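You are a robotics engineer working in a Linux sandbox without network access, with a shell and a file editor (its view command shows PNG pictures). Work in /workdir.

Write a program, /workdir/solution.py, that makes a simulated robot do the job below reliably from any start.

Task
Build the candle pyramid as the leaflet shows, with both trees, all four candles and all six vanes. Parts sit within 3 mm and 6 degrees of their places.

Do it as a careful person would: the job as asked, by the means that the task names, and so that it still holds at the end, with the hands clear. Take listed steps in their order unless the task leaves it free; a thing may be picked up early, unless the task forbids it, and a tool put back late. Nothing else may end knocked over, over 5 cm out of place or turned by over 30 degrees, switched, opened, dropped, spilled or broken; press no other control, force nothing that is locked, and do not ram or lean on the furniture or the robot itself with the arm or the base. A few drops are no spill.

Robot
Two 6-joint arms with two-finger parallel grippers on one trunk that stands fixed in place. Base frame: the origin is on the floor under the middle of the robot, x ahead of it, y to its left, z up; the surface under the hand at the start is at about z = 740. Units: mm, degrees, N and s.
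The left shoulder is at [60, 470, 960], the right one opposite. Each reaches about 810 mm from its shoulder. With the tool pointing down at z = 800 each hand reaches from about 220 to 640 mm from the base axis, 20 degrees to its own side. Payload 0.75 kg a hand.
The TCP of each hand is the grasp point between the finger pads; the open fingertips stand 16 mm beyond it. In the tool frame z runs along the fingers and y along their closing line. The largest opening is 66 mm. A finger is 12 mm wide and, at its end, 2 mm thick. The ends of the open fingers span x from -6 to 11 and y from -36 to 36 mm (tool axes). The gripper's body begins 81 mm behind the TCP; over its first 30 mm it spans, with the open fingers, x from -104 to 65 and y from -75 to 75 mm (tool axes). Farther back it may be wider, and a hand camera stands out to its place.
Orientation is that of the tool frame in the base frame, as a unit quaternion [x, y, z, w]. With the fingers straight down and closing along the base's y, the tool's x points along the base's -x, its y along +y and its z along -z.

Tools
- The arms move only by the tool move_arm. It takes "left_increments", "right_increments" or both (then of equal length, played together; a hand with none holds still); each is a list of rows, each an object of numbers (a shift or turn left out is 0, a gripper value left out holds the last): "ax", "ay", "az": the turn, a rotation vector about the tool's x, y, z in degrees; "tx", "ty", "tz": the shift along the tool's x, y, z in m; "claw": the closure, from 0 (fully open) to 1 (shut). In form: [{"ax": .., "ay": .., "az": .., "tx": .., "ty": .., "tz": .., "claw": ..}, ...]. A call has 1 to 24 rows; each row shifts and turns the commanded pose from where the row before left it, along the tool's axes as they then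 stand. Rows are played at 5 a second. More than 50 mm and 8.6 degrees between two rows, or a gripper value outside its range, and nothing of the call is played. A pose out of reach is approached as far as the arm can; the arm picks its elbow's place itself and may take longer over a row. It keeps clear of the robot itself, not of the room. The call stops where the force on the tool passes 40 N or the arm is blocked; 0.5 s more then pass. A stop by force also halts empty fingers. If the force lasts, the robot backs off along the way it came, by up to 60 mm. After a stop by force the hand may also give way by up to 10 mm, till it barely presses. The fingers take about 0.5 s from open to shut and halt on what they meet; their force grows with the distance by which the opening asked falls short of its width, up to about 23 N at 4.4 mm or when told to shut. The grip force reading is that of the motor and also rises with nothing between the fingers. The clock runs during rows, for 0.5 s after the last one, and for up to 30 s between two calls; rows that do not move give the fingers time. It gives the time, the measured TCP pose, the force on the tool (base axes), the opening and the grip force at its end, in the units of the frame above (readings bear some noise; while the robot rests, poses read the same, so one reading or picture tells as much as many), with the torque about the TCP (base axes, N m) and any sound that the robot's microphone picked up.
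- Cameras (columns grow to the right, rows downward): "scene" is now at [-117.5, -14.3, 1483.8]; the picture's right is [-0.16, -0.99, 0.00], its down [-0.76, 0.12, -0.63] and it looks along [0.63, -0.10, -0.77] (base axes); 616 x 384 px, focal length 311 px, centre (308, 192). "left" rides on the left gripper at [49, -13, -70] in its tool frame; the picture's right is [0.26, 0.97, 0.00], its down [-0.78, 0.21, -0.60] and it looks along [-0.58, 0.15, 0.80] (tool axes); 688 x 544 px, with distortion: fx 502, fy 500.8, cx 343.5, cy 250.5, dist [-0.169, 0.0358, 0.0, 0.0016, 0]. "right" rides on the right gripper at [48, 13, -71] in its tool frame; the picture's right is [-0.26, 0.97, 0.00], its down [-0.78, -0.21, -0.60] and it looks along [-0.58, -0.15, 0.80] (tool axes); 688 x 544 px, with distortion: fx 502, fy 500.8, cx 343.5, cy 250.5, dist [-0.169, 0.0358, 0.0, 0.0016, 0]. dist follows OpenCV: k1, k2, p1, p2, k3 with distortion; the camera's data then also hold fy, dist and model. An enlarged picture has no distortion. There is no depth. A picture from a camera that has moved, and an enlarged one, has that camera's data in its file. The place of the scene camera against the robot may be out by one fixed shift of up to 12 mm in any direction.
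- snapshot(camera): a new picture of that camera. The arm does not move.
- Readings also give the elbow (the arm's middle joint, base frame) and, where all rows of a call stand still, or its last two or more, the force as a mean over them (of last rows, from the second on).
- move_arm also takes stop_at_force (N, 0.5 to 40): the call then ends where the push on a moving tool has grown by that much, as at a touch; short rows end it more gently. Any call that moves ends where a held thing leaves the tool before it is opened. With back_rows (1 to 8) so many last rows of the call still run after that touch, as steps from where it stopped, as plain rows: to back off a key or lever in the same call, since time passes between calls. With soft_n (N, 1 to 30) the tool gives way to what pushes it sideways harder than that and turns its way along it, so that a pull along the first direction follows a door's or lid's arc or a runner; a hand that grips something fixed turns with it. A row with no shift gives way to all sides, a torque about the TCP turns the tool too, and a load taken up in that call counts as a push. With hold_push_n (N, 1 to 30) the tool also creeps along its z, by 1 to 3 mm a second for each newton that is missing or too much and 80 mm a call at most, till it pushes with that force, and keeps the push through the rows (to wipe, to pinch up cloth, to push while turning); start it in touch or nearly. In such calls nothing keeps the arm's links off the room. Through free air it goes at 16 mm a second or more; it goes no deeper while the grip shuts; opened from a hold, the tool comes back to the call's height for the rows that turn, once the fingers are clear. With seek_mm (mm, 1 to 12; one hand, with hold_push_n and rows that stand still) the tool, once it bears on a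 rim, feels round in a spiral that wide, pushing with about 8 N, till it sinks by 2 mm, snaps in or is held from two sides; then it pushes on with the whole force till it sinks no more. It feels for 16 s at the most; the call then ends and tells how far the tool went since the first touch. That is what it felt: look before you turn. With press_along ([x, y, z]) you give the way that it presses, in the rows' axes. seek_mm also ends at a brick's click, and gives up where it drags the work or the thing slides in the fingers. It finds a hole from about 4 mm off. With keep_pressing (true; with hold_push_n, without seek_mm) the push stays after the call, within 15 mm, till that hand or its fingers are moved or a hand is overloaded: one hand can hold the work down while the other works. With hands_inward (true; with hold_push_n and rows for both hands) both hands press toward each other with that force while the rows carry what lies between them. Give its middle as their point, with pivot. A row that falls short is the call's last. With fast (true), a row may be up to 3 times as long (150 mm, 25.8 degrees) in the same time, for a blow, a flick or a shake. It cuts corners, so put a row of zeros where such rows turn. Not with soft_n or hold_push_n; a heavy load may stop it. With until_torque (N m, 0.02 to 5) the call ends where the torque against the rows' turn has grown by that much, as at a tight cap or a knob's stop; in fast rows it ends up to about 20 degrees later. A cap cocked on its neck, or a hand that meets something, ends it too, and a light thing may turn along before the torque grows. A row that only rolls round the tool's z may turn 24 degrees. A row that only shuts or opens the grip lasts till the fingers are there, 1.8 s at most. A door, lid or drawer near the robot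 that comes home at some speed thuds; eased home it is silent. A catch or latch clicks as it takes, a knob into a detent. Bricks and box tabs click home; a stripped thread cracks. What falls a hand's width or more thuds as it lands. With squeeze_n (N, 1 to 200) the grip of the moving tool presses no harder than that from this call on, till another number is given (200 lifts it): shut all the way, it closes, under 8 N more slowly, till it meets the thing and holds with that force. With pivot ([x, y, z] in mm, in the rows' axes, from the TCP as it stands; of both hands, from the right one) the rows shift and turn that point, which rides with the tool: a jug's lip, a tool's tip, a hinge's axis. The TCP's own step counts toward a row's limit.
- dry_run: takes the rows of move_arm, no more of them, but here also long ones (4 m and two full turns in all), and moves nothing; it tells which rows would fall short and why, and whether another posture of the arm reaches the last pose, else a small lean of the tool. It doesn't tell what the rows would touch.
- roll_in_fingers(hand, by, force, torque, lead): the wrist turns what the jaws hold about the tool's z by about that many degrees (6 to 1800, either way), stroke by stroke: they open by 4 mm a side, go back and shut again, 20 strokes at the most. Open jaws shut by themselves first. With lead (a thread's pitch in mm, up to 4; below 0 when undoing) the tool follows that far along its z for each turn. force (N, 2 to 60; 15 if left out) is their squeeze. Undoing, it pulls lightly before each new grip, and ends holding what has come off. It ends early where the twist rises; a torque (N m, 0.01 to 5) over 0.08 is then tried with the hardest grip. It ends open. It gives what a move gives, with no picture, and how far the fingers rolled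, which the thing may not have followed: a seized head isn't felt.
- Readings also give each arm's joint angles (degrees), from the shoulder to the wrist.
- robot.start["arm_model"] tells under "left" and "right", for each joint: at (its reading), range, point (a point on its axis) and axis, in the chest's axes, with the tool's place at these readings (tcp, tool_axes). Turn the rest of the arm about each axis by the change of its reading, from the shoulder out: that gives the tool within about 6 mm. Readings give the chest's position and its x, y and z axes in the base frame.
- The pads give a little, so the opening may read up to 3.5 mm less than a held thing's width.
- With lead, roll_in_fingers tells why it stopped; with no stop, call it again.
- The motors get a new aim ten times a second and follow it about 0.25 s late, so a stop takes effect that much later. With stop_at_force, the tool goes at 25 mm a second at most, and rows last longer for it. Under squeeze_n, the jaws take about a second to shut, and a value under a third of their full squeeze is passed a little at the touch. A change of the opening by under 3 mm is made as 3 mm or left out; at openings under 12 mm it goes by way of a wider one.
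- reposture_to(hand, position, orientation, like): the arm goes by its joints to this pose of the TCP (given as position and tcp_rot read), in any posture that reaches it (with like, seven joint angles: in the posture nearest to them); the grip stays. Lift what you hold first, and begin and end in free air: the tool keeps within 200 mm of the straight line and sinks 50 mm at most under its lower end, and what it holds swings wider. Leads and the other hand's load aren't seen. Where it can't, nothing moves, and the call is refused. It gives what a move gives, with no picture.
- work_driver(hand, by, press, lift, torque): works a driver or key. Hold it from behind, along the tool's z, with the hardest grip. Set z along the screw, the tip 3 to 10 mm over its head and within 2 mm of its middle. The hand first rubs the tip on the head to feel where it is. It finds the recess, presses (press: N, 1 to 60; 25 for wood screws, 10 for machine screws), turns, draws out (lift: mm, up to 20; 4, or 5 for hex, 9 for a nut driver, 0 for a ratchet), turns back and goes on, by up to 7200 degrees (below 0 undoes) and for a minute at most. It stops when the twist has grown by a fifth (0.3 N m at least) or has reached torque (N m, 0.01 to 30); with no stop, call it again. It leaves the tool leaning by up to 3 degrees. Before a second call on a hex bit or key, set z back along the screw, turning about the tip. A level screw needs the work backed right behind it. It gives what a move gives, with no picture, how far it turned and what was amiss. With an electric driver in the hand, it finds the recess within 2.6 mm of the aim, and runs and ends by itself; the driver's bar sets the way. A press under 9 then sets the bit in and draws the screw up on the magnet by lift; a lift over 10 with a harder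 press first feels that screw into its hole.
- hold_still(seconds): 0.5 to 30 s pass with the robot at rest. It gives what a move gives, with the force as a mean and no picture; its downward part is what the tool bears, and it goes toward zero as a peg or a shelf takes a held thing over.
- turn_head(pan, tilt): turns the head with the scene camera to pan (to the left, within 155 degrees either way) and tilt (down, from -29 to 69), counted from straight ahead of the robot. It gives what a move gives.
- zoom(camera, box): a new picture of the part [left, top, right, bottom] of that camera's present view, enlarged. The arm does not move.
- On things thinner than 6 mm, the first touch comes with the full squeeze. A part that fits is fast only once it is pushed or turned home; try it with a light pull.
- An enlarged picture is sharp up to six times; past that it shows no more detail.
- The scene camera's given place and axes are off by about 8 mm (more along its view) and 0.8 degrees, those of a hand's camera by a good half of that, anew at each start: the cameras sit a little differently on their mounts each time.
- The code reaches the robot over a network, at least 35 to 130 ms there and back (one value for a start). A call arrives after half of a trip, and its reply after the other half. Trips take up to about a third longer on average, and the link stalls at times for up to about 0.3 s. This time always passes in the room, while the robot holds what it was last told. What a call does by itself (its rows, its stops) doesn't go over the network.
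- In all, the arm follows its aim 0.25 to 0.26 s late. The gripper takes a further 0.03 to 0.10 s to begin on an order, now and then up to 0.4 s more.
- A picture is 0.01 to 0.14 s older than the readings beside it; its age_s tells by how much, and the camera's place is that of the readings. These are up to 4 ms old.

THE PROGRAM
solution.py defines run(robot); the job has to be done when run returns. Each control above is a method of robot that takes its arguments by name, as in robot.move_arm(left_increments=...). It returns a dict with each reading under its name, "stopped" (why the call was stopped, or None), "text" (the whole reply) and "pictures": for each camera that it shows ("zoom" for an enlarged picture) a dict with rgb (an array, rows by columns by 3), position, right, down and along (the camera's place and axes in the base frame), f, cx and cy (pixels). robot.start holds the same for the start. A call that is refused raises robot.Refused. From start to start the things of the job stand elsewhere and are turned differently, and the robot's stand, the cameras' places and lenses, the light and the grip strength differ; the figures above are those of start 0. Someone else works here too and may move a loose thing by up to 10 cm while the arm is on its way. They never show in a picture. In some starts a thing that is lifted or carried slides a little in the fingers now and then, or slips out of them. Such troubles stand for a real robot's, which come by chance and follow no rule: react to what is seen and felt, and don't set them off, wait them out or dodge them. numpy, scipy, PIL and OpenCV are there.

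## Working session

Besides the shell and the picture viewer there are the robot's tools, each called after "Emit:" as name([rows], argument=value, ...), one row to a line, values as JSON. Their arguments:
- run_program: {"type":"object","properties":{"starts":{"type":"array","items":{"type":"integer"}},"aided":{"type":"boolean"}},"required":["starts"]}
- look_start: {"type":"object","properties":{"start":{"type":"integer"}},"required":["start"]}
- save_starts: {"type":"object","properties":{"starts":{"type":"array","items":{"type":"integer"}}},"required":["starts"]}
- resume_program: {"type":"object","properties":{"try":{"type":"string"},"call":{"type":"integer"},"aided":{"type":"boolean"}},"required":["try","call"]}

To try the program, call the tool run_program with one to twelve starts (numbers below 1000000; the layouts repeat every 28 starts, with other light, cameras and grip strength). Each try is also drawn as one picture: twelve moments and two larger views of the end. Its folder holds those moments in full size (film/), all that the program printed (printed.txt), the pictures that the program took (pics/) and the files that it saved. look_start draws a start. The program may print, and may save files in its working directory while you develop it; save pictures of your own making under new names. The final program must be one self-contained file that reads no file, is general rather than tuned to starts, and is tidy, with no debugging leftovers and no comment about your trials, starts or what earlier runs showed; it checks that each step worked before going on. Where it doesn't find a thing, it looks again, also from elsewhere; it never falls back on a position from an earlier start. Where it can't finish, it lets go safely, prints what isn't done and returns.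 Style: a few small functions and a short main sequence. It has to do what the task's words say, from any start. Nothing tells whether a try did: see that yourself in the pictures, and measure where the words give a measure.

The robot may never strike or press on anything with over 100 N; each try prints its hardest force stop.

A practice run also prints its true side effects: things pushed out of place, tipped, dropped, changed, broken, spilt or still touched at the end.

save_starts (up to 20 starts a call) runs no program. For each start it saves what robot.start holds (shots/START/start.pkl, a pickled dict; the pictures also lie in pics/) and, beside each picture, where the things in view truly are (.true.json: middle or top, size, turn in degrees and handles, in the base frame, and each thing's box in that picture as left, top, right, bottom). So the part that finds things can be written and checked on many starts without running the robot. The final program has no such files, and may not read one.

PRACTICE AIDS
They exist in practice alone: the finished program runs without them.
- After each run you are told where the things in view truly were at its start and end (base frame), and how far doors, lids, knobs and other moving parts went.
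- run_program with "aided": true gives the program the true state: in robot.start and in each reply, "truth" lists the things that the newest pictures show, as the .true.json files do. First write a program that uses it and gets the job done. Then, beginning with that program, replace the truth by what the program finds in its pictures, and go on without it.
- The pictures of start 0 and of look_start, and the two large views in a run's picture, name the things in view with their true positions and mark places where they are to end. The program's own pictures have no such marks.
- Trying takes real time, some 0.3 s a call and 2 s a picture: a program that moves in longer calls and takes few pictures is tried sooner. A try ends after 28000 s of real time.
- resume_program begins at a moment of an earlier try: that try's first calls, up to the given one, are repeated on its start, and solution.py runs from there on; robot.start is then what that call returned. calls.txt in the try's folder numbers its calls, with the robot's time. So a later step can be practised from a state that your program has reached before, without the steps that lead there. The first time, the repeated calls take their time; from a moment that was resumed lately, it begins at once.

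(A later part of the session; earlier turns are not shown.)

View /workdir/pics/a.png

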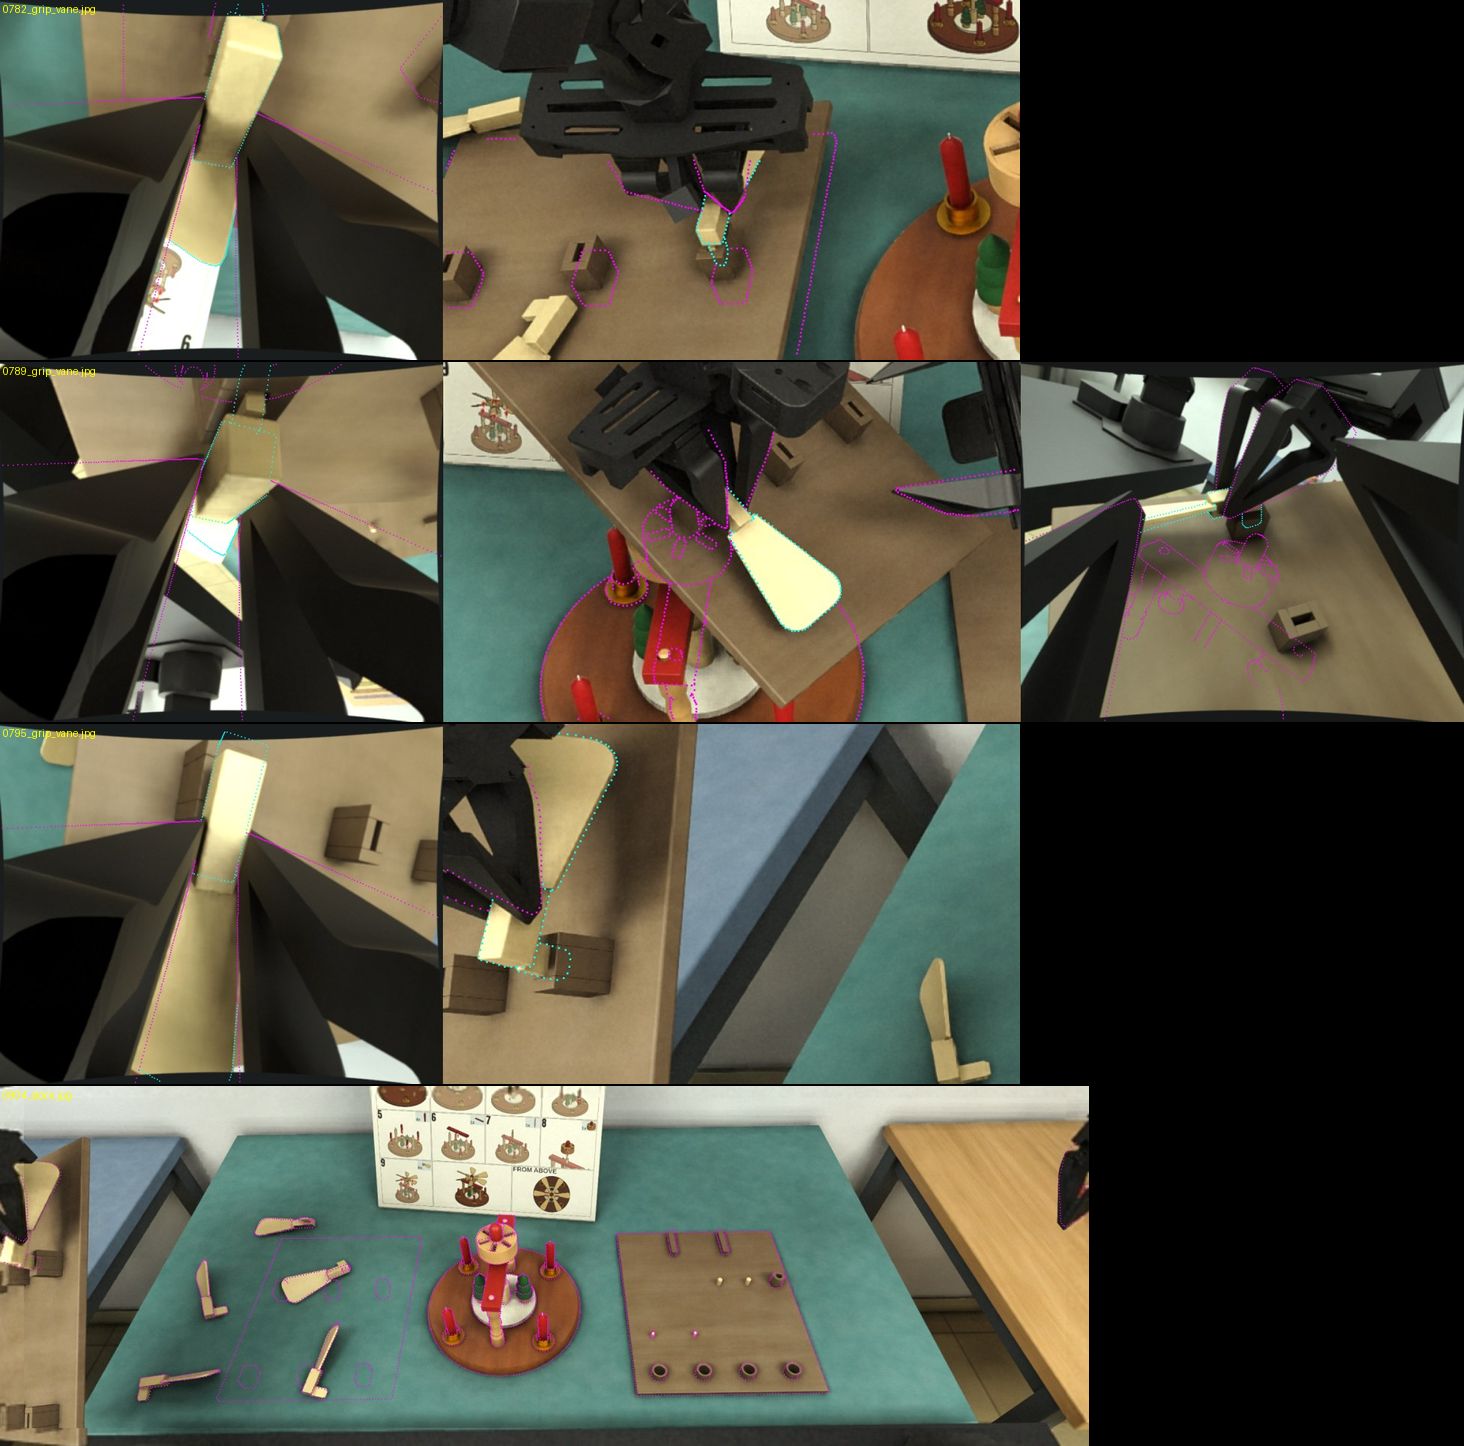

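```bash
cd /workdir; ls; wc -l src/*; cat build.sh; cat src/a_base.py src/b_shape.py src/c_parts.py
```

```text
build.sh
dev
pics
runs
shots
solution.py
src
start0
   104 src/a_base.py
   217 src/b_shape.py
   101 src/c_parts.py
   365 src/d_vision.py
    54 src/e_kin.py
   257 src/f_arm.py
   122 src/g_route.py
   218 src/h_world.py
    99 src/i_find.py
   265 src/j_plan.py
   252 src/k_look.py
   181 src/l_hands.py
   173 src/m_main.py
  2408 total
#!/bin/bash
# build.sh MODS [tail.py] : dev build; "build.sh final" : the deliverable
cd /workdir
if [ "$1" = final ]; then cat src/*.py | grep -v "#D$" > solution.py; else cat src/[$1]_*.py dev/rec.py $2 > solution.py; echo "run=recorded(run)" >> solution.py; fi
python -c "import ast;ast.parse(open('solution.py').read())" && wc -l solution.py
"""Builds the candle pyramid with two arms, guided by fitting models of the parts to camera pictures.

Lengths are in mm and angles in degrees. A pose is a 4 x 4 matrix in the robot's base frame.
"""
import functools
import itertools

import cv2
import numpy as np
from scipy.linalg import block_diag
from scipy.spatial import ConvexHull, cKDTree
from scipy.spatial.transform import Rotation

TABLE = 740.0
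UP = np.array([0.0, 0.0, 1.0])


class Trouble(Exception):
    """A step did not go as planned."""


SETBACKS = Trouble, ValueError, IndexError


def best(entries):
    return max(entries, key=lambda entry: entry[0])


def cheapest(entries):
    return min(entries, key=lambda entry: entry[0], default=(np.inf,))


# ---------------------------------------------------------------- poses

def unit(v):
    return v / np.maximum(np.linalg.norm(v, axis=-1, keepdims=True), 1e-12)


def shift(x=0.0, y=0.0, z=0.0):
    pose = np.tile(np.eye(4), (*np.broadcast(x, y, z).shape, 1, 1))
    pose[..., 0, 3], pose[..., 1, 3], pose[..., 2, 3] = x, y, z
    return pose


def turn(axis, angle):
    i, j = {"x": (1, 2), "y": (2, 0), "z": (0, 1)}[axis]
    c, s = np.cos(np.radians(angle)), np.sin(np.radians(angle))
    pose = np.tile(np.eye(4), (*np.shape(c), 1, 1))
    pose[..., i, i], pose[..., i, j], pose[..., j, i], pose[..., j, j] = c, -s, s, c
    return pose


def chain(*choices):
    """Every product of one pose out of each choice, as a stack."""
    poses = np.eye(4)[None]
    for choice in choices:
        poses = (poses[:, None] @ np.reshape(choice, (-1, 4, 4))).reshape(-1, 4, 4)
    return poses


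def inverse(pose):
    out = pose.copy()
    out[..., :3, :3] = np.swapaxes(pose[..., :3, :3], -1, -2)
    out[..., :3, 3:] = -out[..., :3, :3] @ pose[..., :3, 3:]
    return out


def carry(pose, points):
    """Points taken along by a pose, or by each of a stack of poses."""
    place = pose[:3, 3] if pose.ndim == 2 else pose[..., None, :3, 3]
    return np.asarray(points, float) @ np.swapaxes(pose[..., :3, :3], -1, -2) + place


def nudged(pose, step):
    """The pose shifted by step[:3] and turned about its own origin by step[3:], both in outer axes."""
    out = pose.copy()
    out[:3, :3] = Rotation.from_rotvec(step[3:], degrees=True).as_matrix() @ pose[:3, :3]
    out[:3, 3] += step[:3]
    return out


def offset(pose, origin):
    """The step that nudges origin into pose."""
    spin = Rotation.from_matrix(pose[:3, :3] @ origin[:3, :3].T).as_rotvec(degrees=True)
    return np.r_[pose[:3, 3] - origin[:3, 3], spin]


def lever(arm):
    """Turns a nudge about one point into the same nudge about a point that lies so far from it."""
    matrix = np.eye(6)
    matrix[:3, 3:] = np.radians(np.cross(np.eye(3), arm)).T
    return matrix


def angle_between(a, b):
    return np.degrees(np.arccos(np.clip(np.sum(unit(a) * unit(b), axis=-1), -1, 1)))


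def heading(v):
    return np.degrees(np.arctan2(v[1], v[0]))


def wrapped(angle, period=360.0):
    return (angle + period / 2) % period - period / 2


# ---------------------------------------------------------------- solids

MATERIALS = "table board base pale wood white red green brass wall robot hole".split()
FLOOR, BOARD, BASE, PALE, WOOD, WHITE, RED, GREEN, BRASS, WALL, ROBOT, HOLE = range(len(MATERIALS))


class Lathe:
    """A solid of revolution; its profile of (radius, height) runs from the foot outward and up."""

    def __init__(self, material, profile, at=(0.0, 0.0)):
        self.material, self.at = material, np.array([*at, 0.0])
        self.profile = np.array(profile, float)
        self.low, self.high = self.profile[:-1], self.profile[1:]
        self.normals = unit(self.high - self.low)[:, ::-1] * [1, -1]
        ring = np.radians(np.arange(0, 360, 15))
        self.corners = np.vstack([self.place(np.tile(p, (len(ring), 1)), ring) for p in self.profile])

    def place(self, profile, angle):
        return np.c_[profile[:, 0] * np.cos(angle), profile[:, 0] * np.sin(angle), profile[:, 1]] + self.at

    def hit(self, eye, rays):
        """How far each ray goes before it meets the solid."""
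        eye = eye - self.at
        (r0, z0), (r1, z1) = self.low.T, self.high.T
        flat = np.abs(z1 - z0) < 1e-6
        slope = (r1 - r0) / np.where(flat, np.inf, z1 - z0)
        dx, dy, dz = rays.T[:, :, None]
        r = r0 + slope * (eye[2] - z0)
        a = dx * dx + dy * dy - (slope * dz) ** 2
        b = dx * eye[0] + dy * eye[1] - r * slope * dz
        with np.errstate(all="ignore"):
            root = np.sqrt(b * b - a * (eye[0] ** 2 + eye[1] ** 2 - r * r))
            side = np.stack([(-b - root) / a, (-b + root) / a])
            on_side = ~flat & ((eye[2] + side * dz - z0) * (eye[2] + side * dz - z1) <= 0) & (side > 0)
            face = (z0 - eye[2]) / dz
            reach = np.hypot(eye[0] + face * dx, eye[1] + face * dy)
            on_face = flat & ((reach - r0) * (reach - r1) <= 0) & (face > 0)
        return np.minimum(np.where(on_side, side, np.inf).min((0, 2)), np.where(on_face, face, np.inf).min(1))

    def distance(self, points):
        """How far points lie outside of the solid; below zero inside."""
        points = points - self.at
        from_low = np.c_[np.hypot(points[:, 0], points[:, 1]), points[:, 2]][:, None] - self.low
        span = self.high - self.low
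        share = np.clip(np.sum(from_low * span, 2) / np.sum(span * span, 1), 0, 1)
        with np.errstate(all="ignore"):
            level = from_low[..., 1] / span[:, 1]
            walls = np.sum((level >= 0) & (level < 1) & (level * span[:, 0] > from_low[..., 0]), 1)
        return np.linalg.norm(from_low - share[..., None] * span, axis=2).min(1) * np.where(walls % 2, -1, 1)

    def edges(self, eye, spacing):
        """Points on the outline seen from eye, with their tangents and outward normals."""
        eye, found = eye - self.at, []
        away, towards = max(np.hypot(*eye[:2]), 1e-6), np.arctan2(eye[1], eye[0])

        def add(profile, angle, along, normal):
            c, s, one = np.cos(angle), np.sin(angle), np.ones(len(angle))
            tangent = np.c_[-s, c, 0 * c] if along is None else np.c_[along[0] * c, along[0] * s, along[1] * one]
            found.append(np.c_[self.place(profile, angle), tangent, normal[0] * c, normal[0] * s, normal[1] * one])

        for low, high, normal in zip(self.low, self.high, self.normals):
            count = int(np.linalg.norm(high - low) / spacing + 0.6)
            grazing = (normal @ low - normal[1] * eye[2]) / (normal[0] * away) if abs(normal[0]) > 1e-6 else 2
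            if count and abs(grazing) < 1:
                line = low + np.outer((np.arange(count) + 0.5) / count, high - low)
                for side in (-1, 1):
                    add(line, np.full(count, towards + side * np.arccos(grazing)), unit(high - low), normal)
        before, after = self.normals[[0, *range(len(self.low))]], self.normals[[*range(len(self.low)), -1]]
        before[0], after[-1] = (0, -1), (0, 1)
        for point, one, two in zip(self.profile, before, after):
            if point[0] > 0.3 and one[0] * two[1] - one[1] * two[0] > 0.05:
                count = max(8, int(2 * np.pi * point[0] / spacing))
                angle = towards + (np.arange(count) + 0.5) * 2 * np.pi / count
                sight = np.c_[away * np.cos(angle - towards) - point[0], np.full(count, eye[2] - point[1])]
                angle = angle[(sight @ one) * (sight @ two) < 0]
                add(np.tile(point, (len(angle), 1)), angle, None, unit(one + two))
        return np.vstack(found) if found else np.zeros((0, 9))


class Block:
    """The convex solid around some points."""

    def __init__(self, material, points):
        hull = ConvexHull(points)
        self.material, self.corners = material, hull.points[hull.vertices]
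        self.planes = np.unique(hull.equations.round(5), axis=0)
        ridges = []
        for i, (corners, others) in enumerate(zip(hull.simplices, hull.neighbors)):
            for k, j in enumerate(others):
                one, two = hull.equations[i, :3], hull.equations[j, :3]
                if i < j and one @ two < 0.9999:
                    ridges.append([*hull.points[np.delete(corners, k)], one, two])
        self.ridges = np.array(ridges)

    def hit(self, eye, rays):
        rate = rays @ self.planes[:, :3].T
        with np.errstate(all="ignore"):
            cross = -(self.planes[:, :3] @ eye + self.planes[:, 3]) / rate
        enter, leave = np.where(rate < 0, cross, -np.inf).max(1), np.where(rate >= 0, cross, np.inf).min(1)
        return np.where((enter < leave) & (enter > 0), enter, np.inf)

    def distance(self, points):
        beyond = np.maximum(self.corners.min(0) - points, points - self.corners.max(0))
        depth = (points @ self.planes[:, :3].T + self.planes[:, 3]).max(1)
        return np.where(depth > 0, np.maximum(depth, np.linalg.norm(np.maximum(beyond, 0), axis=1)), depth)

    def edges(self, eye, spacing):
        start, end, one, two = self.ridges.transpose(1, 0, 2)
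        outline = np.sum(one * (eye - start), 1) * np.sum(two * (eye - start), 1) < 0
        counts = (np.linalg.norm(end - start, axis=1) / spacing + 0.6).astype(int) * outline
        ridge = np.repeat(np.arange(len(counts)), counts)
        share = (np.arange(len(ridge)) - np.repeat(np.cumsum(counts) - counts, counts) + 0.5) / counts[ridge]
        span = (end - start)[ridge]
        return np.c_[start[ridge] + share[:, None] * span, unit(span), unit(one + two)[ridge]]


def box(material, xs, ys, zs, pose=np.eye(4)):
    return Block(material, carry(pose, list(itertools.product(xs, ys, zs))))


class Frame:
    """Something with a pose, which may ride on another frame."""

    def __init__(self, pose, parent=None):
        self.local, self.parent = pose, parent

    @property
    def pose(self):
        return self.local if self.parent is None else self.parent.pose @ self.local

    @pose.setter
    def pose(self, pose):
        self.local = pose if self.parent is None else inverse(self.parent.pose) @ pose

    @property
    def position(self):
        return self.pose[:3, 3]

    def ride_on(self, parent):
        pose, self.parent = self.pose, parent
        self.pose = pose

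    def rides_on(self, frame):
        return frame is self or (self.parent is not None and self.parent.rides_on(frame))


class Body(Frame):
    """A frame with a shape."""

    def __init__(self, name, solids, pose, parent=None):
        super().__init__(pose, parent)
        self.name, self.solids, self.seat, self.sure = name, solids, None, False
        self.views, self.failed_grips, self.setbacks = [], [], 0
        self.corners = np.vstack([solid.corners for solid in solids])
        self.middle = (self.corners.min(0) + self.corners.max(0)) / 2
        self.radius = np.linalg.norm(self.corners - self.middle, axis=1).max() + 1

    @property
    def centre(self):
        return carry(self.pose, self.middle)

    def distance(self, points, limits):
        """How far points lie from the body, where that is under their limits."""
        points, found = carry(inverse(self.pose), points), np.full(len(points), np.inf)
        for solid in (solid for solid in self.solids if solid.material != HOLE):
            close = np.arange(len(points))
            for k in (2, 0, 1):
                a, b = solid.corners[:, k].min(), solid.corners[:, k].max()
                close = close[np.abs(points[close, k] - (a + b) / 2) < (b - a) / 2 + limits[close]]
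            found[close] = np.minimum(found[close], solid.distance(points[close]))
        return found


def gaps(bodies, poses, balls, limit=15.0, floor=TABLE):
    """For balls (x, y, z, radius) at each pose, the room between them and the bodies or the floor, up to the limit."""
    centres = carry(poses, balls[..., :3])
    radii = np.broadcast_to(balls[..., 3], centres.shape[:-1])
    points, reach = np.ascontiguousarray(centres.reshape(-1, 3).T), limit + radii.ravel()
    room, low, high = points[2] - floor, points - reach, points + reach
    least, most = low.min(1, initial=np.inf), high.max(1, initial=-np.inf)
    for body in bodies:
        corners = carry(body.pose, body.corners)
        a, b = corners.min(0), corners.max(0)
        if np.all((least < b) & (most > a)):
            near = np.flatnonzero((low[2] < b[2]) & (low[1] < b[1]) & (high[1] > a[1]) & (low[0] < b[0]) & (high[0] > a[0]))
            room[near] = np.minimum(room[near], body.distance(points[:, near].T, reach[near]))
    return np.minimum((room.reshape(radii.shape) - radii).min(-1), limit)


def screened(bodies, points, eyes):
    """Whether bodies stand in the lines of sight to some points."""
    line = points[..., None, :] + unit(eyes - points)[..., None, :] * np.arange(32, 230, 14)[:, None]
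    return gaps(bodies, np.eye(4), np.insert(line, 3, 8.0, -1), 5, -np.inf) < 0


def inset(region, points):
    """How far points lie inside of a level region, given by the lines round it."""
    return -np.max(points[..., :2] @ region[:, :2].T + region[:, 2], -1)


def cast(bodies, eye, rays):
    """What unit rays meet first: the distance, the material and the solid's number (100 a body)."""
    with np.errstate(all="ignore"):
        depth = np.where(rays[:, 2] < 0, (TABLE - eye[2]) / rays[:, 2], 1e5)
    material, number = np.full(len(rays), FLOOR), np.full(len(rays), -1)
    for i, body in enumerate(bodies):
        back = inverse(body.pose)
        origin, turned = carry(back, eye), rays @ back[:3, :3].T
        towards = body.middle - origin
        near = np.flatnonzero(towards @ towards - np.maximum(turned @ towards, 0) ** 2 < body.radius ** 2)
        for k, solid in enumerate(body.solids if len(near) else ()):
            reach = solid.hit(origin, turned[near])
            first = reach < depth[near]
            depth[near[first]], material[near[first]], number[near[first]] = reach[first], solid.material, 100 * i + k
    return depth, material, number


# ---------------------------------------------------------------- the things of the job

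# For each material: its mean tone, the spread of that, and how its two colour ratios change with brightness.
COLOURS = [
    (FLOOR, (4.35, -0.41, -0.10), (0.38, 0.055, 0.035), (-0.03, 0.0)),
    (BOARD, (4.12, 0.15, -0.345), (0.30, 0.042, 0.035), (0.0, 0.0)),
    (BASE, (4.05, 0.46, -0.54), (0.30, 0.055, 0.05), (0.0, 0.0)),
    (PALE, (4.80, 0.085, -0.41), (0.25, 0.04, 0.038), (-0.08, 0.17)),
    (WOOD, (4.45, 0.23, -0.58), (0.32, 0.045, 0.042), (-0.05, 0.12)),
    (WHITE, (5.0, -0.03, -0.14), (0.28, 0.035, 0.04), (0.0, 0.05)),
    (RED, (3.8, 1.33, -0.24), (0.36, 0.24, 0.07), (-0.2, 0.0)),
    (GREEN, (3.62, -0.71, -0.69), (0.30, 0.08, 0.08), (-0.1, -0.05)),
    (GREEN, (3.1, -0.37, -0.45), (0.5, 0.08, 0.07), (0.0, 0.0)),
    (BRASS, (3.7, 0.45, -1.3), (0.42, 0.17, 0.2), (-0.15, 0.1)),
    (WALL, (5.0, -0.03, -0.03), (0.3, 0.04, 0.04), (0.0, 0.0)),
    (ROBOT, (3.1, -0.04, -0.04), (0.42, 0.09, 0.08), (0.0, 0.0)),
]

CUPS = [(70.75 * a, 70.75 * b) for a in (1, -1) for b in (1, -1)]
DOWELS = [(75.0, 0.0), (-75.0, 0.0)]
PEGS = [(34.0, 0.0), (-34.0, 0.0)]
SLOTS = turn("z", np.arange(0, 360, 60)) @ shift(18.7, 0, 25)
CANDLE_HOLDERS = [(x, 0.0) for x in (-99, -33, 33, 99)]
POST_HOLDERS = [(26.0, 170.0), (74.0, 170.0)]
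SHAFT_HOLDER = (122.0, 170.0)
VANE_STANDS = [(x, y) for x in (-85, 0, 85) for y in (0, 162)]

# Sections through a finger: the tool's z, the span along x, and the span outward from the grip.
FINGER = np.array([(-73, -20, 20, 6, 30), (-50, -27, 27, 6, 27), (-24, -16.5, 17, 3, 21), (15.5, 1, 6, 0, 2)])


def rod(material, radius, low, high, at=(0.0, 0.0)):
    return Lathe(material, [(0, low), (radius, low), (radius, high), (0, high)], at)


def finger(side):
    return [Block(ROBOT, [(x, side * y, z) for z, *spans in FINGER for x in spans[:2] for y in spans[2:]])]


def vane():
    """The origin lies under the shank, in the middle of the tenon."""
    bend = [(93.1 + 12 * np.cos(a), 10.5 + 12 * np.sin(a)) for a in np.radians(np.linspace(100.5, 0, 6))]
    blade = [(x, side * y, z) for x, y in [(30.4, 11), *bend] for side in (1, -1) for z in (1.35, -1.35)]
    tenon = [(side * x, y, z) for x, z in ((7, 0), (7, -18), (5, -20)) for side in (1, -1) for y in (2, -2)]
    return [box(PALE, (-5.5, 32), (-5.9, 5.9), (0, 13.2)), Block(PALE, tenon),
            Block(PALE, carry(shift(z=6.6) @ turn("x", 28), blade))]


SHAPES = {
    "base": [Lathe(BASE, [(0, 0), (124.7, 0), (124.7, 11.6), (122.9, 15), (121, 18), (0, 18)]), rod(BRASS, 11.8, 18, 21),
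             Lathe(WALL, [(0, 18), (3, 18), (3, 38.5), (2.2, 39.3), (0, 39.3)]),
             *(Lathe(PALE, [(0, 18), (4, 18), (4, 34.6), (3, 35.6), (0, 35.6)], at) for at in DOWELS),
             *(Lathe(BRASS, [(0, 18), (16.8, 18), (16.8, 21), (10.5, 21), (10.5, 35.6), (9, 35.6), (7.5, 34), (7.5, 21),
                             (0, 21)], at) for at in CUPS)],
    "rack": [box(BOARD, (-133.9, 145.8), (-29.7, 292.8), (0, 8)), rod(BOARD, 9.5, 8, 28, SHAFT_HOLDER),
             *(rod(BOARD, 10.5, 8, 22, at) for at in CANDLE_HOLDERS),
             *(rod(PALE, 2.5, 8, 18, (x, 68)) for x in (-99, -33)),
             *(box(BOARD, (x - 5, x + 5), (238, 288), (8, 20)) for x in (-38, 52))],
    "tray": [box(BOARD, (-128.4, 128.4), (-29.7, 292.8), (0, 8)),
             *(box(BOARD, (-8, 8), (-13, 13), (8, 30), shift(*at)) for at in VANE_STANDS)],
    "leaflet": [Block(WHITE, [(x, y, z) for x in (-212, 212) for y, z in ((0, 0), (150, 262), (300, 0))])],
    "turntable": [rod(WHITE, 52, 0, 6), rod(PALE, 11, 6, 46), *(rod(PALE, 3, 6, 18, at) for at in PEGS)],
    "tree": [rod(WOOD, 10, 0, 14),
             Lathe(GREEN, [(0, 14), (14, 14), (14, 22), (10.5, 28), (12, 28), (12, 36), (8, 42), (9, 42), (9, 51),
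                           (0.8, 64), (0, 64)])],
    "post": [Lathe(WOOD, [(0, 0), (9.7, 0), (9.7, 21), (7.2, 25.7), (9.3, 30.3), (7.2, 35.6), (9.1, 52.6), (7.1, 69.4),
                          (9.7, 75.6), (9.7, 100), (4, 100), (4, 114.8), (2.8, 116), (0, 116)])],
    "candle": [Lathe(RED, [(0, 0), (6.9, 0), (6.9, 62), (2.2, 69), (0, 70)])],
    "beam": [box(RED, (-90, 90), (-12.8, 12.8), (0, 12)),
             *(rod(HOLE, r, z - 0.03, z + 0.03, (x, 0)) for x, r in ((-75, 4.2), (0, 6.2), (75, 4.2)) for z in (0, 12))],
    "shaft": [Lathe(PALE, [(0, 0), (4, 0), (4, 18), (6, 18), (6, 103.5), (4, 103.5), (4, 122), (3, 123), (0, 123)])],
    "hub": [Lathe(WOOD, [(0, 0), (29, 0), (29, 24), (28, 25), (0, 25)]),
            Lathe(RED, [(0, 25), (8.9, 25), (8.9, 43.7), (6.2, 48.3), (0, 51)]),
            *(box(HOLE, (-7.6, 7.6), (-3.3, 3.3), (-0.03, 0.03), slot) for slot in SLOTS)],
    "vane": vane(),
    "palm": [box(ROBOT, (-20, 20), (-75, 75), (-99, -73)), box(ROBOT, (-40, 24), (-28, 28), (-200, -86)),
             Block(ROBOT, [(x, y, z) for x, z in ((-40, -115), (-40, -133), (-75, -136), (-115, -116), (-104, -95))
                           for y in (-25, 25)])],
    "trunk": [box(ROBOT, (-200, 180), (-600, 600), (TABLE, 835)),
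              *(rod(ROBOT, 95, 835, 1000, (60, y)) for y in (470, -470))],
    "upper arm": [box(ROBOT, (-30, 80), (-40, 40), (0, 330))],
    "forearm": [box(ROBOT, (-30, 30), (-36, 36), (-20, 320))],
    "left finger": finger(1),
    "right finger": finger(-1),
}

# The leaflet's steps: the part, what carries it, its seats on that, and how deep it sinks into them.
STEPS = {
    "turntable": ("base", [shift(z=21) @ turn("z", 90)], 18.3),
    "tree": ("turntable", [shift(*at, 6) for at in PEGS], 12),
    "post": ("base", [shift(*at, 18) for at in DOWELS], 17.6),
    "candle": ("base", [shift(*at, 21) for at in CUPS], 14.6),
    "beam": ("base", [shift(z=118)], 16),
    "shaft": ("base", [shift(z=45)], 85),
    "hub": ("shaft", [shift(z=103.5)], 19.5),
    "vane": ("hub", SLOTS, 20),
}
GUIDES = {"beam": ("post",), "shaft": ("beam", "turntable")}
SPINNING = "turntable", "hub"
```

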